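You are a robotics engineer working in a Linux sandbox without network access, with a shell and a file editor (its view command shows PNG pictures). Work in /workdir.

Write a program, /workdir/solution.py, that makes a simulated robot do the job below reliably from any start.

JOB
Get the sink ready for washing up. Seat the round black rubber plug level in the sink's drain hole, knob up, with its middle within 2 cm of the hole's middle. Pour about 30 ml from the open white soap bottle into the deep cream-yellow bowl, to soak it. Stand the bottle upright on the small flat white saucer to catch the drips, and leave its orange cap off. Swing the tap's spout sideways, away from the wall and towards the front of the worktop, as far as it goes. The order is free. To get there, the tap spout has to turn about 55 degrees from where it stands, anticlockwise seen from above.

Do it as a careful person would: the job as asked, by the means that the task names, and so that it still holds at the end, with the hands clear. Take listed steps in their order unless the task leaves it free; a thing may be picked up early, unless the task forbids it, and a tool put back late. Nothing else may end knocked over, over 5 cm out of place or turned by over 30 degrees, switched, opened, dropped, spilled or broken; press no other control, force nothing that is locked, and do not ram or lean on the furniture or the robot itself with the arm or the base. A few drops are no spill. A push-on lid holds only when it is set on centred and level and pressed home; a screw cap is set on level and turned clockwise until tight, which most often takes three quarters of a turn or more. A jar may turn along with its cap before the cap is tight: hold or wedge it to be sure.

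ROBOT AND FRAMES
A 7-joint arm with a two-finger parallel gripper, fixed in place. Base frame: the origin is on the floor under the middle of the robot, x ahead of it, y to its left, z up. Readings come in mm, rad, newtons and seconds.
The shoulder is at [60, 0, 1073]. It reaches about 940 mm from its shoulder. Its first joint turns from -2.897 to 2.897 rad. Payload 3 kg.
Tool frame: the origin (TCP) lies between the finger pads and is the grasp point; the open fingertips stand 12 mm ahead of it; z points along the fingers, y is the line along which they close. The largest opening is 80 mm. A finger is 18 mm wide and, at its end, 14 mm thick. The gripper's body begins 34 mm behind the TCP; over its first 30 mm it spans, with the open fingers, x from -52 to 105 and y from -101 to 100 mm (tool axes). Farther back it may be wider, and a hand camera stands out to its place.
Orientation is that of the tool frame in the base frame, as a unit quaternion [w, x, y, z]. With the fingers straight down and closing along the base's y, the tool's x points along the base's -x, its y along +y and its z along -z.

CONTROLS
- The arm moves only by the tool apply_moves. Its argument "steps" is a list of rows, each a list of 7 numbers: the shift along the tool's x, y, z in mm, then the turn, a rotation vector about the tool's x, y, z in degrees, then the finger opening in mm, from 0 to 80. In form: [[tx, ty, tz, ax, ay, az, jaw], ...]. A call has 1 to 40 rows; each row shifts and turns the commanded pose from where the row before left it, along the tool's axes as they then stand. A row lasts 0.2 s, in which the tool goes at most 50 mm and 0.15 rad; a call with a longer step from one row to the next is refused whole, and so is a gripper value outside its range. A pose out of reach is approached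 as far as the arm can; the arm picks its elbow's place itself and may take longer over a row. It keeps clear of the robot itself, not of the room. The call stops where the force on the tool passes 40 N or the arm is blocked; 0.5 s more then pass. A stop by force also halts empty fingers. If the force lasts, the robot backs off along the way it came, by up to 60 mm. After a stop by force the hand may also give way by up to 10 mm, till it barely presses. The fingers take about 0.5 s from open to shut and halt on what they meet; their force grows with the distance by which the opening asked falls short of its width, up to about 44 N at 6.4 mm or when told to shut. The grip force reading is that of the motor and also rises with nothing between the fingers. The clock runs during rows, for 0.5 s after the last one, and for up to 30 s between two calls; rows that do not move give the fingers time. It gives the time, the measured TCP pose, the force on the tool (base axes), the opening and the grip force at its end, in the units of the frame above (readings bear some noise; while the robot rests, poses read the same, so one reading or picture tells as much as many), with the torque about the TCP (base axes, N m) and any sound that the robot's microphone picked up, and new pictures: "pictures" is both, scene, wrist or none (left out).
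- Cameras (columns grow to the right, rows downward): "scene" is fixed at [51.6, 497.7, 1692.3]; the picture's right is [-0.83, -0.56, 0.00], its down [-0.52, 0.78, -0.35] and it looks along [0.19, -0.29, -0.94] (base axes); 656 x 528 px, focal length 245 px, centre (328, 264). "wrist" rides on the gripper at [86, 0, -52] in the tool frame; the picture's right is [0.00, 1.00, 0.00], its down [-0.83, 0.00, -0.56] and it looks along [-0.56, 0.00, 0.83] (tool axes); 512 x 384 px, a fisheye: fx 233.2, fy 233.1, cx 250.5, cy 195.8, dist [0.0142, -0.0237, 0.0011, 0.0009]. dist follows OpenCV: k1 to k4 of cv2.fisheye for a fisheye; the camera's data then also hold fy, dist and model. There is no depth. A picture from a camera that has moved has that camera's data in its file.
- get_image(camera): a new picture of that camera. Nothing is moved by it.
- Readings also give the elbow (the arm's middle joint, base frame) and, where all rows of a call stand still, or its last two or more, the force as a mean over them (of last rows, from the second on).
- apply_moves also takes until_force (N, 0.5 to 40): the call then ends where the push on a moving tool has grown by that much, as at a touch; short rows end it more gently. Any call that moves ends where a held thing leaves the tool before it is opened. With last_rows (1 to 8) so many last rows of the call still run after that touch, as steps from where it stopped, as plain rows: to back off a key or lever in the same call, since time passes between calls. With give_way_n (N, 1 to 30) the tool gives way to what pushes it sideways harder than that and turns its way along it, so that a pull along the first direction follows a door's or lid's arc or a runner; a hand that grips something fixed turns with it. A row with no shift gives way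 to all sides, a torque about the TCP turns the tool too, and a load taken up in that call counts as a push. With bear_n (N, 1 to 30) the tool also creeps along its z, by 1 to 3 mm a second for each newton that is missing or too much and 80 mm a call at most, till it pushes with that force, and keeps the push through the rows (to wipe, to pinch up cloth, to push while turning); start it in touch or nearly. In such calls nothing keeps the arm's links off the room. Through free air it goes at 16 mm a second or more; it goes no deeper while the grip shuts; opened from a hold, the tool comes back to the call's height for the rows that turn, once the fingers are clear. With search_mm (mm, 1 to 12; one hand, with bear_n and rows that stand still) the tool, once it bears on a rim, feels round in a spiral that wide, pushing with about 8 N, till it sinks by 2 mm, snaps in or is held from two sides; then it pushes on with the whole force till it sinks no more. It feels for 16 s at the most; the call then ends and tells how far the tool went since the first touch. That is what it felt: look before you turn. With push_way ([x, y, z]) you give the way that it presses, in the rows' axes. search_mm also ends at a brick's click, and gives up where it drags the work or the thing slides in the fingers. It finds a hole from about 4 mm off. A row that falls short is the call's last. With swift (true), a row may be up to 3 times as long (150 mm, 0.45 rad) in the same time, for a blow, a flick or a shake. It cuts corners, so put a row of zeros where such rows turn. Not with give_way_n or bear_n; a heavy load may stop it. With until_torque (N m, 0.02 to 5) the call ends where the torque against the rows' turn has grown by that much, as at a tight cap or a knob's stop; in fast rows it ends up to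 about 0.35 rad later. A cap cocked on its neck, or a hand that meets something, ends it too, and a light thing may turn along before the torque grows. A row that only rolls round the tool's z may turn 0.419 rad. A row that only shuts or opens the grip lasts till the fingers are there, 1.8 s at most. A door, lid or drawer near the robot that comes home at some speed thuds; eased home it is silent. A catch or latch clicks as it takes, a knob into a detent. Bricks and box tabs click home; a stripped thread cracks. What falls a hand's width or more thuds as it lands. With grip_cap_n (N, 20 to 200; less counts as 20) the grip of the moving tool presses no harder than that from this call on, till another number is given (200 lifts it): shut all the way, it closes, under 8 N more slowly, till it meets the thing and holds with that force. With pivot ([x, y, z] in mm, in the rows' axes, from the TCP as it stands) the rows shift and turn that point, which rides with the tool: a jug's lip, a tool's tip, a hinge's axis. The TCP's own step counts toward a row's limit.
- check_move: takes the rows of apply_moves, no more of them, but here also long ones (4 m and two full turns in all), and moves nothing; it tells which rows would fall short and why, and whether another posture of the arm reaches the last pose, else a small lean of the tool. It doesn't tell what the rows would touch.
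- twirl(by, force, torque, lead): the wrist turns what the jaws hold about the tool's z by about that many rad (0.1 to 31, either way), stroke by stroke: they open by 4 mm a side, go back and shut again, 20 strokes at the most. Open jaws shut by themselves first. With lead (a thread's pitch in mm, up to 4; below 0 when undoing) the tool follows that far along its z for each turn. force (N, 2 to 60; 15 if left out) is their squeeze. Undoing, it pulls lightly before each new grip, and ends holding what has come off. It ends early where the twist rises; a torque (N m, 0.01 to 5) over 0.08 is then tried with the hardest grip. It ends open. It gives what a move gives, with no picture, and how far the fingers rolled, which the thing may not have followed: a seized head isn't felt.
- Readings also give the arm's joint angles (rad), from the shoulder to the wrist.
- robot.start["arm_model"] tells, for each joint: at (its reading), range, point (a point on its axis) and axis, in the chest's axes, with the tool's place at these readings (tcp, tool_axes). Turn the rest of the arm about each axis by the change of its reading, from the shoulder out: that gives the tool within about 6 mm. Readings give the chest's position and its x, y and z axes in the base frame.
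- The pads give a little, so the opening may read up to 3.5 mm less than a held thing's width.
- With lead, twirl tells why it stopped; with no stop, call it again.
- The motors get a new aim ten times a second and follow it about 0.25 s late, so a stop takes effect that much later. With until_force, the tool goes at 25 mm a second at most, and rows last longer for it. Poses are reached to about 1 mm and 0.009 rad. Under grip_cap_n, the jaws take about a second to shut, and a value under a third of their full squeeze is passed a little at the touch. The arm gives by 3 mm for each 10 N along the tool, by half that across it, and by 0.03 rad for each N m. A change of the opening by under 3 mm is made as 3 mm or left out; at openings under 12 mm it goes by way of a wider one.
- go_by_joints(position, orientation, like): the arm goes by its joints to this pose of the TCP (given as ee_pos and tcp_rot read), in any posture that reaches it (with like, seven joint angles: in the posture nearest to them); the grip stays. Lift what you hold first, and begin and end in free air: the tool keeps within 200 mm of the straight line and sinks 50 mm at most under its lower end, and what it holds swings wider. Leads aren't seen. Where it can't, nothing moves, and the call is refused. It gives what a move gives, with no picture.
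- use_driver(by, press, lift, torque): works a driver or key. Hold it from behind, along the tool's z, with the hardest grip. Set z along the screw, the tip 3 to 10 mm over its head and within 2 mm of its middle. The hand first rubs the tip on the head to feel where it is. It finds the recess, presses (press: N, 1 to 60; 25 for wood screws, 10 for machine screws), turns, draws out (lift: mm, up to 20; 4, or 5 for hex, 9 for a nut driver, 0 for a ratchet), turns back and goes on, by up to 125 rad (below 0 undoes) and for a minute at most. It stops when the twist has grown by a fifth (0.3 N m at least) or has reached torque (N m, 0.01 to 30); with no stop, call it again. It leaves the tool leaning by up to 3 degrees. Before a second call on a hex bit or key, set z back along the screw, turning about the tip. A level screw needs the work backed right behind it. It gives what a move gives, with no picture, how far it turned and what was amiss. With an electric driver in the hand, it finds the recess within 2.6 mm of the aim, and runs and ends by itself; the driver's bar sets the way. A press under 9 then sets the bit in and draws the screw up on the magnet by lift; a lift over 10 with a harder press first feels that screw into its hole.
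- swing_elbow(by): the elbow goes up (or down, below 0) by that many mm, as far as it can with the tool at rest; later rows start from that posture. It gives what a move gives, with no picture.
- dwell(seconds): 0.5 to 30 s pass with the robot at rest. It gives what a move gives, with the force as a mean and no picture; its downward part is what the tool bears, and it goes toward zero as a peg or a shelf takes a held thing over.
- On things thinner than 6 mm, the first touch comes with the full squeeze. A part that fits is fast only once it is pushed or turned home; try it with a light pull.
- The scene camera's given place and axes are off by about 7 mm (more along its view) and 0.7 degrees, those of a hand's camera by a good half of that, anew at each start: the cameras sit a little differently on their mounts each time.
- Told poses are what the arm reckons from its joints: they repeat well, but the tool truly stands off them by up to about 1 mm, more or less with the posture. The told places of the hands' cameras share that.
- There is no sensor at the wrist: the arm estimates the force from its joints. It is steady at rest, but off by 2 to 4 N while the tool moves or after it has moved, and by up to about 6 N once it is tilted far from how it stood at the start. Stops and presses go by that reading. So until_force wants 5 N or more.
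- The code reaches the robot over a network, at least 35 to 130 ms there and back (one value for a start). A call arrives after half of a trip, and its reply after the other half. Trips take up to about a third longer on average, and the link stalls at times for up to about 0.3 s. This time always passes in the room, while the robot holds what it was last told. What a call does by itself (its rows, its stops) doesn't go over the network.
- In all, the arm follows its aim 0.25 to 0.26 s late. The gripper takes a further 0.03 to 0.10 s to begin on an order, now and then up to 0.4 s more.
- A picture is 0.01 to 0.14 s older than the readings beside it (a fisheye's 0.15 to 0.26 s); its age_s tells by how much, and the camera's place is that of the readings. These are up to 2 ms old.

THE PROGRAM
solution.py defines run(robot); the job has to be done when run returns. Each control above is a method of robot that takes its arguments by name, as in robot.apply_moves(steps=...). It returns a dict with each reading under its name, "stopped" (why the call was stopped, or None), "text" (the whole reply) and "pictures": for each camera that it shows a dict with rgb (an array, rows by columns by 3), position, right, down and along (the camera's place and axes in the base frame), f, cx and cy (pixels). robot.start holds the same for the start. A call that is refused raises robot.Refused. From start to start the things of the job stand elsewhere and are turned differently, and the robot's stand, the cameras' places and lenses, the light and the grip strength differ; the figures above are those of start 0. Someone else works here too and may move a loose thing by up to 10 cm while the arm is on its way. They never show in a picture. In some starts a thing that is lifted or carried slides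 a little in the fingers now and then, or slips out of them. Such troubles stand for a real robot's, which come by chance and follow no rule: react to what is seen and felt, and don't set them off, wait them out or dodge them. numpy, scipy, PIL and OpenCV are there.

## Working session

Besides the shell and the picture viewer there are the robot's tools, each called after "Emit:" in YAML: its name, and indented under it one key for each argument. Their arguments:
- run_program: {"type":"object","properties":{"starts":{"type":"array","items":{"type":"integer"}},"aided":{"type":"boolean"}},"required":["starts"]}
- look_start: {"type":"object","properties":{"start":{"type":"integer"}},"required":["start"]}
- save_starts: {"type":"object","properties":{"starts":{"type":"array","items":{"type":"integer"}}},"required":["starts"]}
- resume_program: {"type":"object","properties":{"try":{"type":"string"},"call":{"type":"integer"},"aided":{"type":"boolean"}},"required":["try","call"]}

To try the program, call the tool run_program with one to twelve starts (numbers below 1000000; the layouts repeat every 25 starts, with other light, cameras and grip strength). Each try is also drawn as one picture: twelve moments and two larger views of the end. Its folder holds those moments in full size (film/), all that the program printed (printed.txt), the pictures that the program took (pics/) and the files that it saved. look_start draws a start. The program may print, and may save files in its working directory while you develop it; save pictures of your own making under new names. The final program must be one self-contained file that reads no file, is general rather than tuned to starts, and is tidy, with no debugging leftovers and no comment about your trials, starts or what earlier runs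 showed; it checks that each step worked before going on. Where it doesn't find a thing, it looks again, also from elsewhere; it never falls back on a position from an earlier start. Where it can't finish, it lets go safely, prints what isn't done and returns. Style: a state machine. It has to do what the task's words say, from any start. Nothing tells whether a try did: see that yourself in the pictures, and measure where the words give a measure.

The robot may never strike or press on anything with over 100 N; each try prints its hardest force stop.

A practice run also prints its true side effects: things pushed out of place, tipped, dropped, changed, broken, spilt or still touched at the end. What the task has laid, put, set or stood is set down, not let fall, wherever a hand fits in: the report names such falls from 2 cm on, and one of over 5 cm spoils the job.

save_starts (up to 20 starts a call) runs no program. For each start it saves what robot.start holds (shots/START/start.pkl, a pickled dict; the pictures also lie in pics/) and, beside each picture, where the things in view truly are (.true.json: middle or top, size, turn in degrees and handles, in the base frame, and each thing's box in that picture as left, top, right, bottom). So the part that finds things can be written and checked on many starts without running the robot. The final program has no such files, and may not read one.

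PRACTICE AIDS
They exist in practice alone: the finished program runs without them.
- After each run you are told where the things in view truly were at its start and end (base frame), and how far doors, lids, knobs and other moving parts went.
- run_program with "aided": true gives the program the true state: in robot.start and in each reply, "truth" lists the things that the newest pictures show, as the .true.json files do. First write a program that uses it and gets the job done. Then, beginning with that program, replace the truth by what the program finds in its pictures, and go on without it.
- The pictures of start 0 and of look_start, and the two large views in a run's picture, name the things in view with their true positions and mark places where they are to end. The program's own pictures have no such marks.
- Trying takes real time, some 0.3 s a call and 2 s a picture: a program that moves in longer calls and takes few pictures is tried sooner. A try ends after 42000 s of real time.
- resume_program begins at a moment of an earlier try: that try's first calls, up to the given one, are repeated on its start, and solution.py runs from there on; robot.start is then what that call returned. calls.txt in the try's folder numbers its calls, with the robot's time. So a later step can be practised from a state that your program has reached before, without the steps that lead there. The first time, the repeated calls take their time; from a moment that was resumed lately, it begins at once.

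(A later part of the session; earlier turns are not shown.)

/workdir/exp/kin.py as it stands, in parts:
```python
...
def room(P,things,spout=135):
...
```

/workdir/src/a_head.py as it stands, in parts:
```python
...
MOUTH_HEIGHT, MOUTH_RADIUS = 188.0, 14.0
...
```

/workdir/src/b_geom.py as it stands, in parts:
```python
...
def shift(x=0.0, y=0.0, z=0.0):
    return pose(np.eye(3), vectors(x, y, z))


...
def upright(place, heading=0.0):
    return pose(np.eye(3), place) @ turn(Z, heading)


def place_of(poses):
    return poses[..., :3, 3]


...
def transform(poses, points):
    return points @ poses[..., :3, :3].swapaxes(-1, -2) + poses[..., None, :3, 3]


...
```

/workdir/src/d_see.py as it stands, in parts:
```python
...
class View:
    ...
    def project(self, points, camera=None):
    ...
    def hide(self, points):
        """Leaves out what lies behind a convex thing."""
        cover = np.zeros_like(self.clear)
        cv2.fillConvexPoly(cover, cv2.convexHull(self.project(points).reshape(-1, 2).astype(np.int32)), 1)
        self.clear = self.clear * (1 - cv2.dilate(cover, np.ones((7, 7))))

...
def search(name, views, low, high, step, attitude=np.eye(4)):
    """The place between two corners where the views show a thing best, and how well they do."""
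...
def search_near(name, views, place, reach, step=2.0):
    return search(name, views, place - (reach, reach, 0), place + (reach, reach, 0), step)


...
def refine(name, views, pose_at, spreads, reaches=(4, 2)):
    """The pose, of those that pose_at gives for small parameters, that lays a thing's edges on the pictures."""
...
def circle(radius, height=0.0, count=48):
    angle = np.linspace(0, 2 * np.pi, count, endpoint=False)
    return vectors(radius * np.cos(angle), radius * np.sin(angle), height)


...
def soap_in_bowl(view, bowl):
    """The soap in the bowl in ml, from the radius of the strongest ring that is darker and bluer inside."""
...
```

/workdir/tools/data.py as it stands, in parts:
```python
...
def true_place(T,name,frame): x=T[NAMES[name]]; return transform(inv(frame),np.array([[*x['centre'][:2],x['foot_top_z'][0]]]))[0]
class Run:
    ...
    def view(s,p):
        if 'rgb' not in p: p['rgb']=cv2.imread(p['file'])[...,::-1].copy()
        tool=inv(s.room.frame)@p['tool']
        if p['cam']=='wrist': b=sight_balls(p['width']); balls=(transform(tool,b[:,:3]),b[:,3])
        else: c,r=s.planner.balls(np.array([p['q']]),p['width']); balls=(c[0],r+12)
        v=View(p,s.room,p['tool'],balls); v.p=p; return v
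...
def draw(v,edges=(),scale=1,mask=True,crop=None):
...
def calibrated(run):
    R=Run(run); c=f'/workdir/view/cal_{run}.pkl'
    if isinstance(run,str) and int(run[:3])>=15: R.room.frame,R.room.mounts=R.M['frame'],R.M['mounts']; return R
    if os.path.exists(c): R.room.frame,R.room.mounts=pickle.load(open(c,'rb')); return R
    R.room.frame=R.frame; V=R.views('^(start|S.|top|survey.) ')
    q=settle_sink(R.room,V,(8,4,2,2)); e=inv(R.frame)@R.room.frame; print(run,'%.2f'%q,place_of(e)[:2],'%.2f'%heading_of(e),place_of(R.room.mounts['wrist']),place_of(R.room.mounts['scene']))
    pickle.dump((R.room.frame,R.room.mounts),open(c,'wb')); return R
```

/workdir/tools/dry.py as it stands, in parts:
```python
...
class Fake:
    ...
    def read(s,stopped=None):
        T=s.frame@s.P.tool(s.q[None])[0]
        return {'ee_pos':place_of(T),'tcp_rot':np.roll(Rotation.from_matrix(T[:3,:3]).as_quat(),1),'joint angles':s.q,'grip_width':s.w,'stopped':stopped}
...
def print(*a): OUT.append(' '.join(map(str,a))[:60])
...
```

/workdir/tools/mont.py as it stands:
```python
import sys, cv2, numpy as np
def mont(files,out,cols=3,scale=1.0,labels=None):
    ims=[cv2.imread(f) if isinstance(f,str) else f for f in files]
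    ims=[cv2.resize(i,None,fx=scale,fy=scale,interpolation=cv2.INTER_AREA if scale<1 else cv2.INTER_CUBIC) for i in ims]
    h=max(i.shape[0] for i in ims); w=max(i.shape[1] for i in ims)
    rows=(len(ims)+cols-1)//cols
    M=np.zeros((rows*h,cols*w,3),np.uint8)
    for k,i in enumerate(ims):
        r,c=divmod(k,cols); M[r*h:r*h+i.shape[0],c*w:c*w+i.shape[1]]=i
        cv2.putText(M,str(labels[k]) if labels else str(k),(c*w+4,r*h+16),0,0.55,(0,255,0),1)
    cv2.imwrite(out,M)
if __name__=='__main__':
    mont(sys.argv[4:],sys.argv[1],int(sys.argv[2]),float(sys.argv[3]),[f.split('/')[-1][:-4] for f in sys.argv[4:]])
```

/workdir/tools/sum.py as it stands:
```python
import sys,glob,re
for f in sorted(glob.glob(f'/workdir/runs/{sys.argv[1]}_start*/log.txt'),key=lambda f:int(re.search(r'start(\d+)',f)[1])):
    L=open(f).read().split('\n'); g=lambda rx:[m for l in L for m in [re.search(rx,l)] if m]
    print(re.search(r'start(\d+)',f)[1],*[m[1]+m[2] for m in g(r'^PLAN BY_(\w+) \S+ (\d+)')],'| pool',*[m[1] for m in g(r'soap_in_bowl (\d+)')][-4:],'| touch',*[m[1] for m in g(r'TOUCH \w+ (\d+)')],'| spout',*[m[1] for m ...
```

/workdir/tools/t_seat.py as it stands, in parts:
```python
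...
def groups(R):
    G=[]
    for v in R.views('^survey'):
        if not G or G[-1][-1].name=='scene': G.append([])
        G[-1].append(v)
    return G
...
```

Emit:
run_program:
  starts: [35,36,39,45,46,47,48,49,50,51,52,53]
  aided: true

```text
start 35: the program ran to its end; ended at 1030 s after 489 calls; force stops 0; side effects: none; picture: runs/022_start35/film.png
truly, at the start (base frame, mm): sink plug middle [284.0, 414.0, 915.0], turned 125.0 degrees; kitchen sink bowl top [153.0, 679.0, 749.0], turned -135.0 degrees; dish soap bottle middle [542.0, 508.0, 996.0], turned 103.0 degrees; yellow cereal bowl middle [458.0, 317.0, 932.0], turned -63.0 degrees; saucer middle [591.0, 52.0, 912.0], turned -26.0 degrees; tap spout middle [324.0, 678.0, 1085.0], turned to 20.0 degrees (shut -10.0, open 75.0)
truly, at the end (base frame, mm): sink plug middle [160.0, 645.0, 769.0], turned -42.0 degrees; kitchen sink bowl top [153.0, 679.0, 749.0], turned -135.0 degrees; dish soap bottle middle [588.0, 54.0, 1002.0], turned 116.0 degrees; yellow cereal bowl middle [458.0, 317.0, 932.0], turned -62.0 degrees; saucer middle [591.0, 52.0, 912.0], turned -26.0 degrees; tap spout middle [357.0, 615.0, 1085.0], turned to 75.0 degrees (shut -10.0, open 75.0); kitchen tap lever middle [395.0, 607.0, 1000.0], turned to -0.0 degrees (shut 0.0, open 28.0); lid middle [608.0, 424.0, 910.0], turned -135.0 degrees
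truly, parts that move: tap spout turns from -10 (shut) to 75 (open) degrees: 20 at the start, 19.6 to 75 on the way, 75 at the end; kitchen tap lever turns from 0 (shut) to 28 (open) degrees: -0 at the start, -0 to -0 on the way, -0 at the end; kettle lid turns from 0 (shut) to 80 (open) degrees: -0 at the start, -0 to -0 on the way, -0 at the end; kettle switch turns from 0 (shut) to 14 (open) degrees: 0 at the start, 0 to 0 on the way, 0 at the end; sink cupboard door turns from 0 (shut) to 95 (open) degrees: 0 at the start, 0 to 0 on the way, 0 at the end
Poured about 32 ml.
seat_plug: the plug isn't seen to sit level in the drain
close_in: stopped in row 9: the force on the tool changed by as much as was asked; the commanded pose now lies
grasp: the fingers have shut to 0 mm, which is not on the plug
grasp: the fingers have shut to 0 mm, which is not on the plug
plan_grasp: no grasp of the plug is in reach
close_in: stopped in row 5: the force on the tool changed by as much as was asked; the commanded pose now lies
grasp: the fingers have shut to 43 mm, which is not on the plug
plan_grasp: no grasp of the plug is in reach
Not done: seating the plug

start 36: the program ran to its end; ended at 299 s after 238 calls; force stops 0; side effects: none; picture: runs/022_start36/film.png
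truly, at the start (base frame, mm): sink plug middle [429.0, 313.0, 915.0], turned -64.0 degrees; kitchen sink bowl top [365.0, 608.0, 749.0], turned -135.0 degrees; dish soap bottle middle [715.0, 326.0, 996.0], turned -25.0 degrees; yellow cereal bowl middle [552.0, 231.0, 932.0], turned -41.0 degrees; saucer middle [897.0, -130.0, 912.0], turned -177.0 degrees; tap spout middle [536.0, 608.0, 1085.0], turned to 20.0 degrees (shut -10.0, open 75.0); sink wall cupboard flap middle [406.0, 596.0, 1719.0], turned to 0.0 degrees (shut 0.0, open 88.0)
truly, at the end (base frame, mm): sink plug middle [365.0, 608.0, 776.0], turned -49.0 degrees; dish soap bottle middle [900.0, -125.0, 1002.0], turned -90.0 degrees; yellow cereal bowl middle [552.0, 231.0, 932.0], turned -41.0 degrees; saucer middle [897.0, -130.0, 912.0], turned -177.0 degrees; tap spout middle [569.0, 545.0, 1085.0], turned to 75.0 degrees (shut -10.0, open 75.0); kitchen tap lever middle [607.0, 537.0, 1000.0], turned to -0.0 degrees (shut 0.0, open 28.0); lid middle [820.0, 354.0, 910.0], turned -135.0 degrees
truly, parts that move: tap spout turns from -10 (shut) to 75 (open) degrees: 20 at the start, 19.2 to 75 on the way, 75 at the end; sink wall cupboard flap turns from 0 (shut) to 88 (open) degrees: 0 at the start, 0 to 0 on the way, 0 at the end; kitchen tap lever turns from 0 (shut) to 28 (open) degrees: -0 at the start, -0 to -0 on the way, -0 at the end; kettle lid turns from 0 (shut) to 80 (open) degrees: -0 at the start, -0 to -0 on the way, -0 at the end; dishwasher program dial turns from 0 (shut) to 240 (open) degrees: 0 at the start, 0 to 0 on the way, 0 at the end; kettle switch turns from 0 (shut) to 14 (open) degrees: 0 at the start, 0 to 0 on the way, 0 at the end; dishwasher start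 button slides from 0 (shut) to 2 (open) mm: -0 at the start, -0 to -0 on the way, -0 at the end; hob power key slides from 0 (shut) to 2 (open) mm: -0 at the start, -0 to -0 on the way, -0 at the end
Poured about 47 ml.
All done.

start 39: the program ran to its end; ended at 281 s after 218 calls; force stops 0; side effects: none; picture: runs/022_start39/film.png
truly, at the start (base frame, mm): sink plug middle [409.0, 221.0, 915.0], turned 52.0 degrees; kitchen sink bowl top [294.0, 537.0, 749.0], turned -135.0 degrees; dish soap bottle middle [634.0, 278.0, 996.0], turned 106.0 degrees; yellow cereal bowl middle [536.0, 132.0, 932.0], turned -128.0 degrees; saucer middle [763.0, -70.0, 912.0], turned -80.0 degrees; tap spout middle [465.0, 537.0, 1085.0], turned to 20.0 degrees (shut -10.0, open 75.0); sink wall cupboard flap middle [335.0, 526.0, 1719.0], turned to 0.0 degrees (shut 0.0, open 88.0)
truly, at the end (base frame, mm): sink plug middle [295.0, 538.0, 776.0], turned 86.0 degrees; kitchen sink bowl top [294.0, 537.0, 749.0], turned -135.0 degrees; dish soap bottle middle [766.0, -66.0, 1002.0], turned 60.0 degrees; yellow cereal bowl middle [536.0, 132.0, 932.0], turned -128.0 degrees; saucer middle [763.0, -70.0, 912.0], turned -80.0 degrees; tap spout middle [498.0, 474.0, 1085.0], turned to 75.0 degrees (shut -10.0, open 75.0); kitchen tap lever middle [536.0, 466.0, 1000.0], turned to -0.0 degrees (shut 0.0, open 28.0); lid middle [749.0, 283.0, 910.0], turned -135.0 degrees
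truly, parts that move: tap spout turns from -10 (shut) to 75 (open) degrees: 20 at the start, 19.9 to 75 on the way, 75 at the end; sink wall cupboard flap turns from 0 (shut) to 88 (open) degrees: 0 at the start, 0 to 0 on the way, 0 at the end; kitchen tap lever turns from 0 (shut) to 28 (open) degrees: -0 at the start, -0 to -0 on the way, -0 at the end; kettle lid turns from 0 (shut) to 80 (open) degrees: -0 at the start, -0 to -0 on the way, -0 at the end; kettle switch turns from 0 (shut) to 14 (open) degrees: 0 at the start, 0 to 0 on the way, 0 at the end; dishwasher program dial turns from 0 (shut) to 240 (open) degrees: 0 at the start, 0 to 0 on the way, 0 at the end; hob power key slides from 0 (shut) to 2 (open) mm: -0 at the start, -0 to -0 on the way, -0 at the end; sink cupboard door turns from 0 (shut) to 95 (open) degrees: 0 at the start, 0 to 0 on the way, 0 at the end
Poured about 42 ml.
All done.

start 45: the program ran to its end; ended at 359 s after 280 calls; force stops 0; side effects: none; picture: runs/022_start45/film.png
truly, at the start (base frame, mm): sink plug middle [428.0, 494.0, 915.0], turned -126.0 degrees; kitchen sink bowl top [294.0, 679.0, 749.0], turned -135.0 degrees; dish soap bottle middle [602.0, 626.0, 996.0], turned 163.0 degrees; yellow cereal bowl middle [631.0, 352.0, 932.0], turned 56.0 degrees; saucer middle [803.0, 134.0, 912.0], turned -37.0 degrees; tap spout middle [465.0, 678.0, 1085.0], turned to 20.0 degrees (shut -10.0, open 75.0)
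truly, at the end (base frame, mm): sink plug middle [293.0, 680.0, 776.0], turned -84.0 degrees; kitchen sink bowl top [294.0, 679.0, 749.0], turned -135.0 degrees; yellow cereal bowl middle [631.0, 352.0, 932.0], turned 56.0 degrees; tap spout middle [498.0, 615.0, 1085.0], turned to 75.0 degrees (shut -10.0, open 75.0); kitchen tap lever middle [536.0, 607.0, 1000.0], turned to -0.0 degrees (shut 0.0, open 28.0); lid middle [749.0, 424.0, 910.0], turned -135.0 degrees
truly, parts that move: tap spout turns from -10 (shut) to 75 (open) degrees: 20 at the start, 19 to 75 on the way, 75 at the end; kitchen tap lever turns from 0 (shut) to 28 (open) degrees: -0 at the start, -0 to -0 on the way, -0 at the end; kettle lid turns from 0 (shut) to 80 (open) degrees: -0 at the start, -0 to -0 on the way, -0 at the end; kettle switch turns from 0 (shut) to 14 (open) degrees: 0 at the start, 0 to 0 on the way, 0 at the end
Poured about 28 ml.
Once more: the plug has been moved.
All done.

start 46: the program ran to its end; ended at 307 s after 227 calls; force stops 0; side effects: none; picture: runs/022_start46/film.png
truly, at the start (base frame, mm): sink plug middle [376.0, 280.0, 915.0], turned 129.0 degrees; kitchen sink bowl top [223.0, 608.0, 749.0], turned -135.0 degrees; dish soap bottle middle [584.0, 413.0, 996.0], turned 130.0 degrees; yellow cereal bowl middle [496.0, 153.0, 932.0], turned 139.0 degrees; saucer middle [762.0, -45.0, 912.0], turned 99.0 degrees; tap spout middle [395.0, 608.0, 1085.0], turned to 20.0 degrees (shut -10.0, open 75.0)
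truly, at the end (base frame, mm): sink plug middle [223.0, 609.0, 776.0], turned -82.0 degrees; kitchen sink bowl top [223.0, 608.0, 749.0], turned -135.0 degrees; dish soap bottle middle [756.0, -47.0, 1002.0], turned 91.0 degrees; yellow cereal bowl middle [496.0, 153.0, 932.0], turned 139.0 degrees; saucer middle [762.0, -45.0, 912.0], turned 99.0 degrees; tap spout middle [427.0, 545.0, 1085.0], turned to 75.0 degrees (shut -10.0, open 75.0); kitchen tap lever middle [465.0, 537.0, 1000.0], turned to -0.0 degrees (shut 0.0, open 28.0); lid middle [679.0, 354.0, 910.0], turned -135.0 degrees
truly, parts that move: tap spout turns from -10 (shut) to 75 (open) degrees: 20 at the start, 20 to 75 on the way, 75 at the end; kitchen tap lever turns from 0 (shut) to 28 (open) degrees: -0 at the start, -0 to -0 on the way, -0 at the end; kettle lid turns from 0 (shut) to 80 (open) degrees: -0 at the start, -0 to -0 on the way, -0 at the end; kettle switch turns from 0 (shut) to 14 (open) degrees: 0 at the start, 0 to 0 on the way, 0 at the end; sink cupboard door turns from 0 (shut) to 95 (open) degrees: 0 at the start, 0 to 0 on the way, 0 at the end
Poured about 32 ml.
All done.

start 47: the program ran to its end; ended at 378 s after 276 calls; force stops 0; side effects: none; picture: runs/022_start47/film.png
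truly, at the start (base frame, mm): sink plug middle [515.0, 426.0, 915.0], turned 43.0 degrees; kitchen sink bowl top [223.0, 608.0, 749.0], turned -135.0 degrees; dish soap bottle middle [587.0, 492.0, 996.0], turned 38.0 degrees; yellow cereal bowl middle [505.0, 146.0, 932.0], turned -130.0 degrees; saucer middle [800.0, -34.0, 912.0], turned -180.0 degrees; tap spout middle [395.0, 608.0, 1085.0], turned to 20.0 degrees (shut -10.0, open 75.0)
truly, at the end (base frame, mm): sink plug middle [224.0, 609.0, 776.0], turned -48.0 degrees; kitchen sink bowl top [223.0, 608.0, 749.0], turned -135.0 degrees; dish soap bottle middle [799.0, -31.0, 1002.0], turned 0.0 degrees; yellow cereal bowl middle [505.0, 146.0, 932.0], turned -129.0 degrees; saucer middle [800.0, -34.0, 912.0], turned -180.0 degrees; tap spout middle [427.0, 545.0, 1085.0], turned to 75.0 degrees (shut -10.0, open 75.0); kitchen tap lever middle [465.0, 537.0, 1000.0], turned to -0.0 degrees (shut 0.0, open 28.0); lid middle [679.0, 354.0, 910.0], turned -135.0 degrees
truly, parts that move: tap spout turns from -10 (shut) to 75 (open) degrees: 20 at the start, 19.1 to 75 on the way, 75 at the end; kitchen tap lever turns from 0 (shut) to 28 (open) degrees: -0 at the start, -0 to -0 on the way, -0 at the end; kettle lid turns from 0 (shut) to 80 (open) degrees: -0 at the start, -0 to -0 on the way, -0 at the end; kettle switch turns from 0 (shut) to 14 (open) degrees: 0 at the start, 0 to 0 on the way, 0 at the end
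Poured about 28 ml.
Once more: the plug has been moved.
All done.

start 48: the program ran to its end; ended at 323 s after 245 calls; force stops 0; side effects: none; picture: runs/022_start48/film.png
truly, at the start (base frame, mm): sink plug middle [455.0, 274.0, 915.0], turned -178.0 degrees; kitchen sink bowl top [294.0, 537.0, 749.0], turned -135.0 degrees; dish soap bottle middle [695.0, 384.0, 996.0], turned -127.0 degrees; yellow cereal bowl middle [575.0, 146.0, 932.0], turned 123.0 degrees; saucer middle [745.0, 48.0, 912.0], turned -82.0 degrees; tap spout middle [465.0, 537.0, 1085.0], turned to 20.0 degrees (shut -10.0, open 75.0); kitchen tap lever middle [536.0, 466.0, 1000.0], turned to -0.0 degrees (shut 0.0, open 28.0); sink wall cupboard flap middle [335.0, 526.0, 1719.0], turned to 0.0 degrees (shut 0.0, open 88.0)
truly, at the end (base frame, mm): sink plug middle [295.0, 536.0, 777.0], turned -132.0 degrees; kitchen sink bowl top [294.0, 537.0, 749.0], turned -135.0 degrees; dish soap bottle middle [744.0, 46.0, 1002.0], turned -141.0 degrees; yellow cereal bowl middle [575.0, 146.0, 932.0], turned 123.0 degrees; saucer middle [745.0, 48.0, 912.0], turned -82.0 degrees; tap spout middle [498.0, 474.0, 1085.0], turned to 75.0 degrees (shut -10.0, open 75.0); kitchen tap lever middle [536.0, 466.0, 1000.0], turned to -0.0 degrees (shut 0.0, open 28.0); lid middle [750.0, 283.0, 910.0], turned -135.0 degrees
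truly, parts that move: tap spout turns from -10 (shut) to 75 (open) degrees: 20 at the start, 20 to 75 on the way, 75 at the end; kitchen tap lever turns from 0 (shut) to 28 (open) degrees: -0 at the start, -0 to -0 on the way, -0 at the end; sink wall cupboard flap turns from 0 (shut) to 88 (open) degrees: 0 at the start, 0 to 0 on the way, 0 at the end; kettle lid turns from 0 (shut) to 80 (open) degrees: -0 at the start, -0 to -0 on the way, -0 at the end; kettle switch turns from 0 (shut) to 14 (open) degrees: 0 at the start, 0 to 0 on the way, 0 at the end; dishwasher program dial turns from 0 (shut) to 240 (open) degrees: 0 at the start, 0 to 0 on the way, 0 at the end; dishwasher start button slides from 0 (shut) to 2 (open) mm: -0 at the start, -0 to -0 on the way, -0 at the end; sink cupboard door turns from 0 (shut) to 95 (open) degrees: 0 at the start, 0 to 0 on the way, 0 at the end
Poured about 29 ml.
Once more: the plug has been moved.
All done.

start 49: the program ran to its end; ended at 336 s after 259 calls; force stops 0; side effects: none; picture: runs/022_start49/film.png
truly, at the start (base frame, mm): sink plug middle [407.0, 307.0, 915.0], turned 176.0 degrees; kitchen sink bowl top [223.0, 608.0, 749.0], turned -135.0 degrees; dish soap bottle middle [585.0, 453.0, 996.0], turned -120.0 degrees; yellow cereal bowl middle [576.0, 274.0, 932.0], turned -124.0 degrees; saucer middle [733.0, -123.0, 912.0], turned 147.0 degrees; tap spout middle [395.0, 608.0, 1085.0], turned to 20.0 degrees (shut -10.0, open 75.0); kitchen tap lever middle [465.0, 537.0, 1000.0], turned to -0.0 degrees (shut 0.0, open 28.0)
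truly, at the end (base frame, mm): sink plug middle [223.0, 608.0, 776.0], turned 151.0 degrees; kitchen sink bowl top [223.0, 608.0, 749.0], turned -135.0 degrees; dish soap bottle middle [733.0, -126.0, 1002.0], turned -171.0 degrees; yellow cereal bowl middle [576.0, 274.0, 932.0], turned -123.0 degrees; saucer middle [733.0, -123.0, 912.0], turned 147.0 degrees; tap spout middle [427.0, 545.0, 1085.0], turned to 75.0 degrees (shut -10.0, open 75.0); kitchen tap lever middle [465.0, 537.0, 1000.0], turned to -0.0 degrees (shut 0.0, open 28.0); lid middle [679.0, 354.0, 910.0], turned -135.0 degrees
truly, parts that move: tap spout turns from -10 (shut) to 75 (open) degrees: 20 at the start, 20 to 75 on the way, 75 at the end; kitchen tap lever turns from 0 (shut) to 28 (open) degrees: -0 at the start, -0 to -0 on the way, -0 at the end; kettle lid turns from 0 (shut) to 80 (open) degrees: -0 at the start, -0 to -0 on the way, -0 at the end; kettle switch turns from 0 (shut) to 14 (open) degrees: 0 at the start, 0 to 0 on the way, 0 at the end
Poured about 31 ml.
Once more: the plug has been moved.
All done.

start 50: the program ran to its end; ended at 312 s after 230 calls; force stops 0; side effects: none; picture: runs/022_start50/film.png
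truly, at the start (base frame, mm): sink plug middle [419.0, 446.0, 915.0], turned -13.0 degrees; kitchen sink bowl top [223.0, 608.0, 749.0], turned -135.0 degrees; dish soap bottle middle [552.0, 311.0, 996.0], turned 132.0 degrees; yellow cereal bowl middle [442.0, 234.0, 932.0], turned -136.0 degrees; saucer middle [722.0, 33.0, 912.0], turned -152.0 degrees; tap spout middle [395.0, 608.0, 1085.0], turned to 20.0 degrees (shut -10.0, open 75.0)
truly, at the end (base frame, mm): sink plug middle [223.0, 608.0, 777.0], turned 47.0 degrees; kitchen sink bowl top [223.0, 608.0, 749.0], turned -135.0 degrees; dish soap bottle middle [721.0, 34.0, 1002.0], turned 95.0 degrees; yellow cereal bowl middle [442.0, 234.0, 932.0], turned -136.0 degrees; saucer middle [722.0, 33.0, 912.0], turned -152.0 degrees; tap spout middle [427.0, 545.0, 1085.0], turned to 75.0 degrees (shut -10.0, open 75.0); kitchen tap lever middle [465.0, 537.0, 1000.0], turned to -0.0 degrees (shut 0.0, open 28.0); lid middle [679.0, 354.0, 910.0], turned -135.0 degrees
truly, parts that move: tap spout turns from -10 (shut) to 75 (open) degrees: 20 at the start, 20 to 75 on the way, 75 at the end; kitchen tap lever turns from 0 (shut) to 28 (open) degrees: -0 at the start, -0 to -0 on the way, -0 at the end; kettle lid turns from 0 (shut) to 80 (open) degrees: -0 at the start, -0 to -0 on the way, -0 at the end; kettle switch turns from 0 (shut) to 14 (open) degrees: 0 at the start, 0 to 0 on the way, 0 at the end
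Poured about 32 ml.
All done.

start 51: the program ran to its end; ended at 322 s after 235 calls; force stops 0; side effects: none; picture: runs/022_start51/film.png
truly, at the start (base frame, mm): sink plug middle [335.0, 324.0, 915.0], turned -60.0 degrees; kitchen sink bowl top [223.0, 608.0, 749.0], turned -135.0 degrees; dish soap bottle middle [550.0, 484.0, 996.0], turned 104.0 degrees; yellow cereal bowl middle [478.0, 192.0, 932.0], turned -106.0 degrees; saucer middle [629.0, -33.0, 912.0], turned -154.0 degrees; tap spout middle [395.0, 608.0, 1085.0], turned to 20.0 degrees (shut -10.0, open 75.0)
truly, at the end (base frame, mm): sink plug middle [222.0, 607.0, 777.0], turned 52.0 degrees; kitchen sink bowl top [223.0, 608.0, 749.0], turned -135.0 degrees; dish soap bottle middle [627.0, -29.0, 1002.0], turned 60.0 degrees; yellow cereal bowl middle [478.0, 192.0, 932.0], turned -106.0 degrees; saucer middle [629.0, -33.0, 912.0], turned -154.0 degrees; tap spout middle [427.0, 545.0, 1085.0], turned to 75.0 degrees (shut -10.0, open 75.0); kitchen tap lever middle [465.0, 537.0, 1000.0], turned to -0.0 degrees (shut 0.0, open 28.0); lid middle [679.0, 354.0, 910.0], turned -135.0 degrees
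truly, parts that move: tap spout turns from -10 (shut) to 75 (open) degrees: 20 at the start, 19.6 to 75 on the way, 75 at the end; kitchen tap lever turns from 0 (shut) to 28 (open) degrees: -0 at the start, -0 to -0 on the way, -0 at the end; kettle lid turns from 0 (shut) to 80 (open) degrees: -0 at the start, -0 to -0 on the way, -0 at the end; kettle switch turns from 0 (shut) to 14 (open) degrees: 0 at the start, 0 to 0 on the way, 0 at the end
Poured about 34 ml.
All done.

start 52: the program ran to its end; ended at 425 s after 330 calls; force stops 0; side effects: none; picture: runs/022_start52/film.png
truly, at the start (base frame, mm): sink plug middle [432.0, 532.0, 915.0], turned 61.0 degrees; kitchen sink bowl top [223.0, 679.0, 749.0], turned -135.0 degrees; dish soap bottle middle [573.0, 521.0, 996.0], turned 51.0 degrees; yellow cereal bowl middle [431.0, 303.0, 932.0], turned 162.0 degrees; saucer middle [669.0, 33.0, 912.0], turned 152.0 degrees; tap spout middle [395.0, 678.0, 1085.0], turned to 20.0 degrees (shut -10.0, open 75.0); sink wall cupboard flap middle [265.0, 667.0, 1719.0], turned to 0.0 degrees (shut 0.0, open 88.0)
truly, at the end (base frame, mm): sink plug middle [224.0, 679.0, 776.0], turned 41.0 degrees; kitchen sink bowl top [223.0, 679.0, 749.0], turned -135.0 degrees; dish soap bottle middle [669.0, 35.0, 1002.0], turned 30.0 degrees; yellow cereal bowl middle [431.0, 303.0, 932.0], turned 162.0 degrees; saucer middle [669.0, 33.0, 912.0], turned 152.0 degrees; tap spout middle [427.0, 615.0, 1085.0], turned to 75.0 degrees (shut -10.0, open 75.0); kitchen tap lever middle [465.0, 607.0, 1000.0], turned to -0.0 degrees (shut 0.0, open 28.0); lid middle [679.0, 424.0, 910.0], turned -135.0 degrees
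truly, parts that move: tap spout turns from -10 (shut) to 75 (open) degrees: 20 at the start, 20 to 75 on the way, 75 at the end; sink wall cupboard flap turns from 0 (shut) to 88 (open) degrees: 0 at the start, 0 to 0 on the way, 0 at the end; kitchen tap lever turns from 0 (shut) to 28 (open) degrees: -0 at the start, -0 to -0 on the way, -0 at the end; kettle lid turns from 0 (shut) to 80 (open) degrees: -0 at the start, -0 to -0 on the way, -0 at the end; kettle switch turns from 0 (shut) to 14 (open) degrees: 0 at the start, 0 to 0 on the way, 0 at the end
grasp: the bottle has slid too far down to pour well
Poured about 28 ml.
Once more: the plug has been moved.
All done.

start 53: the program ran to its end; ended at 315 s after 228 calls; force stops 0; side effects: none; picture: runs/022_start53/film.png
truly, at the start (base frame, mm): sink plug middle [559.0, -175.0, 915.0], turned -135.0 degrees; kitchen sink bowl top [638.0, 122.0, 749.0], turned -180.0 degrees; dish soap bottle middle [693.0, -360.0, 996.0], turned -51.0 degrees; yellow cereal bowl middle [550.0, -370.0, 932.0], turned 180.0 degrees; saucer middle [516.0, -793.0, 912.0], turned -122.0 degrees; tap spout middle [759.0, 1.0, 1085.0], turned to 20.0 degrees (shut -10.0, open 75.0)
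truly, at the end (base frame, mm): sink plug middle [638.0, 122.0, 777.0], turned 135.0 degrees; kitchen sink bowl top [638.0, 122.0, 749.0], turned -180.0 degrees; dish soap bottle middle [519.0, -793.0, 1002.0], turned -75.0 degrees; yellow cereal bowl middle [550.0, -370.0, 932.0], turned -180.0 degrees; saucer middle [516.0, -793.0, 912.0], turned -122.0 degrees; tap spout middle [737.0, -67.0, 1085.0], turned to 75.0 degrees (shut -10.0, open 75.0); kitchen tap lever middle [758.0, -100.0, 1000.0], turned to -0.0 degrees (shut 0.0, open 28.0); lid middle [780.0, -380.0, 910.0], turned -180.0 degrees
truly, parts that move: tap spout turns from -10 (shut) to 75 (open) degrees: 20 at the start, 20 to 75 on the way, 75 at the end; kitchen tap lever turns from 0 (shut) to 28 (open) degrees: -0 at the start, -0 to -0 on the way, -0 at the end; kettle lid turns from 0 (shut) to 80 (open) degrees: -0 at the start, -0 to -0 on the way, -0 at the end; kettle switch turns from 0 (shut) to 14 (open) degrees: 0 at the start, 0 to 0 on the way, 0 at the end; hob minus key slides from 0 (shut) to 2 (open) mm: -0 at the start, -0 to -0 on the way, -0 at the end; sink cupboard door turns from 0 (shut) to 95 (open) degrees: 0 at the start, 0 to 0 on the way, 0 at the end
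Poured about 31 ml.
All done.
```

```bash
cd /workdir && python tools/sum.py 022 | cut -c1-150; for s in 36 39; do echo == $s; sed -n '/STATE pour/,/PRINT Poured/p' runs/022_start$s/log.txt | python -c "
import sys,re
o=''
for l in sys.stdin:
    if m:=re.search(r'held_grip.*piv (\S+) (\S+)',l): o+=' [piv %s/%s'%m.groups()
    elif m:=re.search(r'soap_in_bowl (\S+)',l): o+=' ml %s'%m[1]
    elif m:=re.search(r'neck_warmth (\S+) tilt (\S+)',l): o+=' w %s tilt %s'%m.groups()
print(o)"; done; grep -E "STATE|PRINT|PLAN|plug_in|TOUCH|held_grip plug|search drain|STOP" runs/022_start35/log.txt | sed -n '/seat_plug/,$p' | cut -c1-190 | head -50
```

```text
35 BODY13 KNOB11 KNOB_ASLANT18 KNOB9 KNOB9 KNOB9 KNOB3 RIM14 RIM14 | pool 18 26 26 32 | touch 907 763 | spout 134.5 0.72 134.5 0.72 134.5 0.73 134.5 0
36 BODY13 KNOB7 | pool 25 25 25 46 | touch 906 762 | spout 134.0 0.53 189.5 0.55 | tilt 31.9/0.00 1.0/0.81 3.8/0.54 | piv 6.2 |
39 BODY13 KNOB7 | pool 19 19 26 41 | touch 907 762 | spout 134.5 0.54 189.5 0.49 | tilt 30.4/0.00 0.7/0.80 3.2/0.48 | piv 11.6 |
45 NECK11 BODY14 KNOB6 KNOB13 | pool 18 18 19 27 | touch 902 907 764 | spout 134.5 0.59 190.0 0.47 | tilt 24.1/0.00 5.4/0.78 9.8/0.57 | piv 0.5 | Once
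46 BODY13 KNOB12 | pool 25 25 25 32 | touch 906 762 | spout 135.0 0.57 189.0 0.48 | tilt 29.5/0.00 3.3/0.81 7.1/0.58 | piv 1.3 |
47 BODY13 KNOB20 KNOB_ASLANT2 KNOB7 | pool 15 15 24 27 | touch 906 901 763 | spout 134.0 0.62 190.0 0.54 | tilt 28.2/0.00 3.5/0.75 6.3/0.67 | piv 0.5 
48 BODY13 KNOB7 KNOB10 | pool 21 21 21 29 | touch 908 762 | spout 135.0 0.59 189.5 0.48 | tilt 30.0/0.00 2.0/0.81 5.9/0.60 | piv 1.1 | Once more: the 
49 BODY14 KNOB12 KNOB7 | pool 24 24 24 31 | touch 905 763 | spout 135.0 0.54 189.5 0.52 | tilt 23.7/0.00 0.9/0.82 6.0/0.60 | piv 3.4 | Once more: the 
50 BODY13 KNOB23 | pool 23 25 25 32 | touch 906 763 | spout 135.0 0.56 190.0 0.49 | tilt 26.7/0.00 2.8/0.81 8.0/0.60 | piv 1.0 |
51 BODY13 KNOB11 | pool 22 22 22 34 | touch 906 766 | spout 134.5 0.56 189.5 0.45 | tilt 28.8/0.00 0.8/0.81 8.0/0.59 | piv 3.5 |
52 BODY13 BODY13 KNOB_ASLANT8 KNOB7 KNOB7 | pool 22 22 22 28 | touch 906 901 763 | spout 134.5 0.56 134.5 0.54 190.0 0.48 | tilt 28.1/0.00 25.9/0.00 0
53 BODY14 KNOB7 | pool 25 25 25 31 | touch 907 762 | spout 135.0 0.60 189.5 0.53 | tilt 29.1/0.00 1.5/0.80 4.1/0.72 | piv 0.6 |
== 36
 [piv 0.7/0.61 [piv 0.0/0.62 [piv -4.8/0.44 ml 0.0 w 0.18 tilt 46.9 [piv -4.5/0.47 ml 0.0 w 0.09 tilt 62.2 [piv -4.6/0.47 ml 0.0 w 0.11 tilt 65.6 [piv -5.8/0.44 ml 0.0 w 0.11 tilt 69.2 [piv -5.2/0.45 ml 0.0 w 0.11 tilt 72.6 [piv -5.9/0.48 ml 0.0 w 0.11 tilt 72.7 [piv -5.6/0.45 ml 0.0 w 0.12 tilt 75.3 [piv -5.2/0.45 ml 0.0 w 0.12 tilt 77.0 [piv -5.2/0.41 ml 0.0 w 0.12 tilt 77.9 [piv -5.8/0.45 ml 0.0 w 0.13 tilt 79.4 [piv -5.8/0.42 ml 0.0 w 0.12 tilt 80.5 [piv -5.4/0.49 ml 0.0 w -0.29 tilt 83.2 [piv -5.4/0.45 ml 0.0 [piv -5.4/0.43 ml 0.0 [piv -5.0/0.43 ml 0.0 [piv -5.1/0.42 ml 0.0 [piv -6.1/0.44 ml 0.0 [piv -6.1/0.44 ml 0.0 [piv -6.0/0.44 ml 0.0 [piv -6.2/0.43 ml 1.4 [piv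 -6.2/0.44 ml 4.1 [piv -5.1/0.43 ml 8.8 [piv -5.9/0.45 ml 13.5 [piv -4.9/0.42 ml 16.2 [piv -5.0/0.40 ml 18.3 [piv -5.7/0.43 ml 18.3 [piv -6.1/0.45 ml 18.4 [piv -6.2/0.45 ml 18.4 [piv -6.1/0.43 ml 25.3 [piv -6.0/0.40 ml 25.0 [piv -4.9/0.43 ml 25.3 [piv -4.9/0.43 ml 46.8
== 39
 [piv -1.2/0.61 [piv 0.3/0.63 [piv 0.2/0.48 ml 0.0 w 0.06 tilt 50.2 [piv -11.1/0.53 ml 0.0 w -0.14 tilt 54.3 [piv -10.9/0.50 ml 0.0 w -0.15 tilt 66.1 [piv -10.7/0.45 ml 0.0 w -0.06 tilt 69.8 [piv -10.7/0.41 ml 0.0 w -0.01 tilt 72.1 [piv -11.6/0.35 ml 0.0 w -0.02 tilt 73.1 [piv -10.6/0.44 ml 0.0 w 0.00 tilt 75.4 [piv -10.9/0.32 ml 0.0 w 0.00 tilt 76.6 [piv -11.2/0.38 ml 0.0 w 0.02 tilt 77.6 [piv -11.2/0.42 ml 0.0 w -0.53 tilt 79.5 [piv -11.4/0.35 ml 0.0 [piv -11.2/0.36 ml 0.0 [piv -11.0/0.49 ml 0.0 [piv -11.3/0.36 ml 0.0 [piv -11.5/0.32 ml 0.0 [piv -11.3/0.35 ml 0.0 [piv -10.8/0.28 ml 0.0 [piv -11.0/0.29 ml 1.4 [piv -10.9/0.35 ml 10.6 [piv -11.3/0.38 ml 17.3 [piv -11.2/0.37 ml 17.4 [piv -11.5/0.30 ml 19.8 [piv -10.6/0.46 ml 19.8 [piv -11.2/0.42 ml 26.3 [piv -10.8/0.30 ml 41.6
STATE seat_plug plug
   held_grip plug [ 0.2 -1.5  1. ] piv -0.0 0.83
   held_grip plug [ 0.5 -1.9  0.8] piv 0.0 0.83
   search drain 3 [ -2.2  -1.4 749. ] 0.11 true None
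195 seat_plug apply15 t 261.5 p [ -0.4   1.2 786.6] z [ 17   5 -98] F [-0.1 -1.6  2. ] w 19.2 37.5   STOP stopped in row 9: the force on the tool changed by as much as was asked; the command
TOUCH plug 763.4 true [  0.5   2.2 763. ]
   plug_in_drain [ -9.3 -11.5 763. ] tilt 37.2/0.62 true [  0.5   2.2 763. ] 0
PRINT seat_plug: the plug isn't seen to sit level in the drain
STATE recover plug
STATE survey None
   plug_in_drain [ -6.9  -9.5 763. ] tilt 36.2/0.56 true [  0.5   2.2 763. ] 0
STATE choose None
STATE plan_grasp plug {'bowl': [-38, -472, 902], 'saucer': [-133, -752, 900], 'bottle': [-133, -749, 908], 'cap': [141, -502, 902], 'plug': [-16, -20, 758]} 134.5
PLAN BY_KNOB_ASLANT -82.5 18.3 [ 0.4  0.  -0.9] roll -1.0
STATE close_in plug
229 close_in apply9 t 350.7 p [-13.4 -15.2 802.3] z [  7 -41 -91] F [ 1.  -0.4  3. ] w 44.1 0.5   STOP stopped in row 9: the force on the tool changed by as much as was asked; the commanded 
PRINT close_in: stopped in row 9: the force on the tool changed by as much as was asked; the commanded pose now lies on the row's line, as far along as the tool got
STATE recover plug
STATE survey None
   plug_in_drain [ -8.6   4.  763. ] tilt 27.4/0.54 true [ -5.2   0.7 756. ] 10
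STATE choose None
STATE plan_grasp plug {'bowl': [-38, -472, 902], 'saucer': [-132, -752, 900], 'bottle': [-132, -749, 908], 'cap': [142, -502, 902], 'plug': [-19, 8, 760]} 134.5
PLAN BY_KNOB -52.5 9.7 [ 0.2  0.  -1. ] roll 1.0
STATE close_in plug
STATE grasp plug
PRINT grasp: the fingers have shut to 0 mm, which is not on the plug
STATE recover plug
STATE survey None
   plug_in_drain [-10.7   2.5 763. ] tilt 28.8/0.56 true [ -5.9 -12.7 746. ] 22
STATE choose None
STATE plan_grasp plug {'bowl': [-38, -472, 902], 'saucer': [-132, -752, 900], 'bottle': [-133, -749, 908], 'cap': [142, -502, 902], 'plug': [-21, 8, 760]} 134.5
PLAN BY_KNOB -45.0 9.0 [ 0.2  0.  -1. ] roll 1.0
STATE close_in plug
STATE grasp plug
PRINT grasp: the fingers have shut to 0 mm, which is not on the plug
STATE recover plug
STATE survey None
   plug_in_drain [ -8.  -15.8 763. ] tilt 27.2/0.48 true [-10.1 -24.  747. ] 16
STATE choose None
STATE plan_grasp plug {'bowl': [-38, -472, 902], 'saucer': [-133, -752, 900], 'bottle': [-133, -749, 908], 'cap': [142, -502, 902], 'plug': [24, -437, 902]} 134.5
PLAN BY_KNOB -45.0 9.0 [ 0.2  0.  -1. ] roll 1.0
PRINT plan_grasp: no grasp of the plug is in reach
STATE recover plug
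STATE survey None
   plug_in_drain [  3.7   2.5 763. ] tilt 26.5/0.49 true [-10.1 -24.  747. ] 16
   plug_in_drain [  3.1   2.2 763. ] tilt 26.9/0.52 true [-10.1 -24.  747. ] 16
STATE choose None
STATE swing_spout spout
355 swing_spout apply17 t 678.3 p [  27.4 -205.  1111.1] z [ 49  12 -86] F [ 1.1  3.5 -1.1] w 30.6 2.6   STOP stopped in row 12: the force on the tool changed by as much as was asked; the co
STATE choose spout
```

```bash
cd /workdir && cat > /tmp/v1.py <<'E'
exec(open('/workdir/tools/data.py').read())
R=calibrated('022_start35'); ims=[];lab=[]
P=[p for p in R.pics if p['tag']=='seat_plug']; n=P[-1]['n']
for p in P[-5:]+[p for p in R.pics if n<p['n']<=n+4]:
    v=R.view(p); im=draw(v,[],2,False); c=(v.project(np.array([[0,0,760.]]))[0]*2)
    ims.append(cv2.getRectSubPix(im,(500,400) if p['tag']=='seat_plug' else (160,128),(float(c[0]),float(c[1])))); ims[-1]=cv2.resize(ims[-1],(500,400),interpolation=cv2.INTER_CUBIC); lab.append(str(p['n'])+p['tag'])
mont(ims,'view/a.png',3,1.0,lab)
E
python /tmp/v1.py
```

```text
(no output)
```

View /workdir/view/a.png

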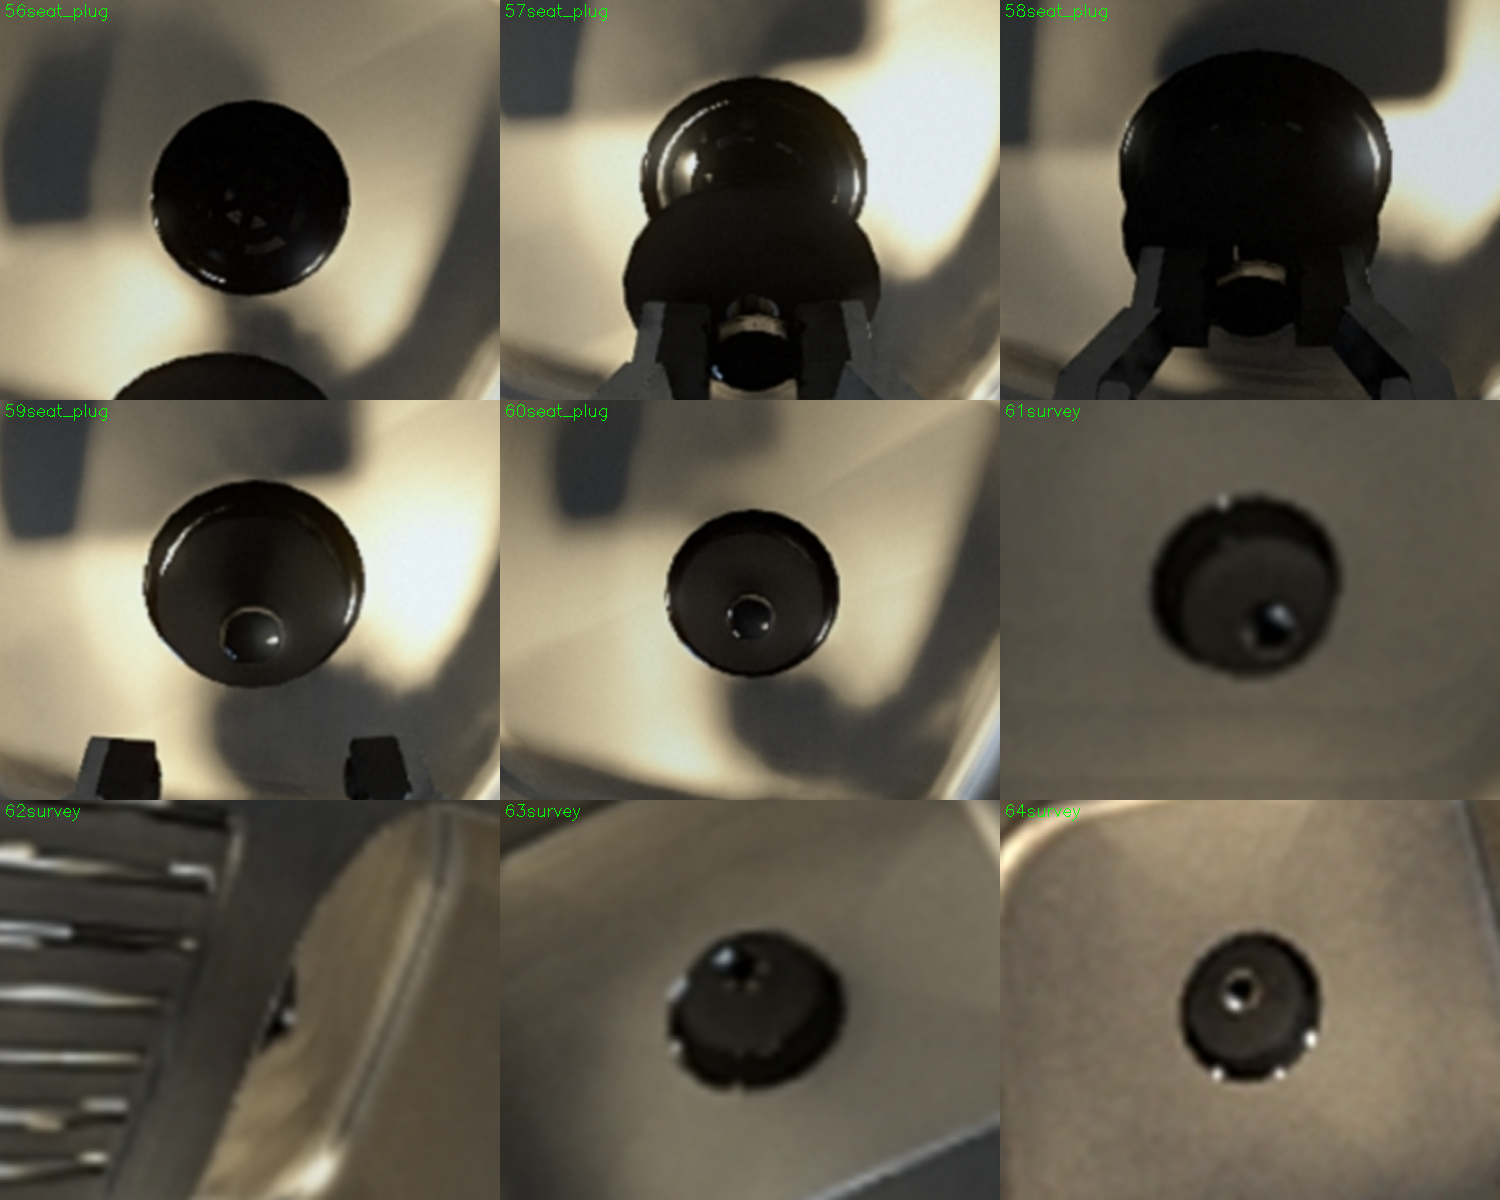

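```bash
cd /workdir && cat exp/x_level.py tools/t_level.py; cat > /tmp/v1.py <<'E'
exec(open('/workdir/tools/data.py').read())
ims=[];lab=[]
for run in ('022_start36','022_start39'):
    R=calibrated(run); P=[p for p in R.pics if p['tag']=='pour' and p['cam']=='wrist']; out=[]
    for p in P[-7:]+[p for p in R.pics if p['tag']=='survey' and p['cam']=='wrist'][-1:]:
        v=R.view(p); b=true_place(p['T'],'bowl',R.room.frame)
        if p['grip'] is not None: v.hide(transform(inv(R.room.frame)@p['tool']@inv(p['grip']),np.vstack([circle(17, MOUTH_HEIGHT), circle(19, 171), circle(30, 125), circle(30)])))
        near=upright(search_near('bowl',[v],b,12,1.5)[0]); bb=place_of(refine('bowl',[v],lambda x:near@shift(*x),[4,4,6]))
        ml=soap_in_bowl(v,bb); out.append('%.0f'%ml); ims.append(draw(v,[],1,False)); lab.append('%s %d %.0f ml'%(run[9:],p['n'],ml))
    print(out)
mont(ims,'view/a.png',4,.75,lab)
E
python /tmp/v1.py
```

```text
def level(job,tag):
    arm,P=job.arm,job.planner; b=job.things['bottle']; cam=np.array([87.4,0.5,-52.6])
    def at(h,dz,dx=0): R=turn(Z,h)@lean(45,180); return pose(R[...,:3,:3],b+(188+dz)*Z-R[...,:3,:3]@cam)@shift(y=dx)
    keys=stack([at(HEADINGS,150),at(HEADINGS,35)]); q,w=P.postures(keys[:,0],8); cost,_=P.follow(q,interpolate(keys[w],30,15),80,'bottle',lenient=False); cost+=norm((q-arm.joints)*P.EFFORT,axis=1)
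    if not np.isfinite(cost).any() or cost.min()>15: log('NO LEVEL'); return
    k=cost.argmin(); h=HEADINGS[w[k]]; arm.grip(80); SPY.tag=tag; arm.travel(q[k])
    for dz,dx in ((90,0),(35,0),(35,-5),(35,5)):
        arm.go([at(h,dz,dx)],20); SPY.tag=tag+' %d'%dz; v=arm.look()
        if dz>50: job.refind('bottle',[v],130); b=job.things['bottle']
    arm.go([at(h,150)])
_choose=Job.choose; DONE=[]
def choose(self):
    if not DONE and 'bottle' in self.things: DONE.append(1); level(self,'levelA')
    return _choose(self)
Job.choose=choose
def after(job):
    job.goal=None
    if 'bottle' in job.things: level(job,'levelB')
exec(open('/workdir/tools/data.py').read())
from scipy.optimize import minimize
def level(v,b,Rr=28.5):
    v.clear[:]=1
    def score(P,blur): return sum(v.agreement([(l,P)],blur)[0] for l in ('red','warm'))/2
    x,y,z=combinations(np.arange(-12,12.1,1.5),np.arange(-12,12.1,1.5),np.arange(45,108,2.))
    c=b+vectors(x,y,z); s=score(c[:,None]+circle(Rr,0,48),1.2); c=c[s.argmax()]
    ring=circle(Rr,0,120)
    d=fit_edges(lambda d:[(v,l,v.project(c+d+ring)) for l in ('warm',)],np.array([5,5,9.]),(3,2,2))
    e=fit_edges(lambda d:[(v,l,v.project(c+d+ring)) for l in ('red',)],np.array([5,5,9.]),(3,2,2))
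    return (c+d-b)[2],(c+e-b)[2],s.max()
if __name__=='__main__':
  out={}
  for run in sys.argv[1:]:
    R=calibrated(run); res=[]
    for tag in 'AB':
        V=R.views(f'^level{tag} (35) wrist')
        rows=np.array([level(v,true_place(v.p['T'],'bottle',R.room.frame)) for v in V]); res.append(np.median(rows,0))
        print(run,tag,rows[:,0],rows[:,1],(rows[:,2]*100).round())
    out[run]=(res[0]-res[1])[:2]*np.pi*28.5**2/1000; print('   ml',out[run])
['25', '25', '25', '47', '43', '40', '38', '0']
['20', '20', '26', '42', '39', '37', '35', '0']
```

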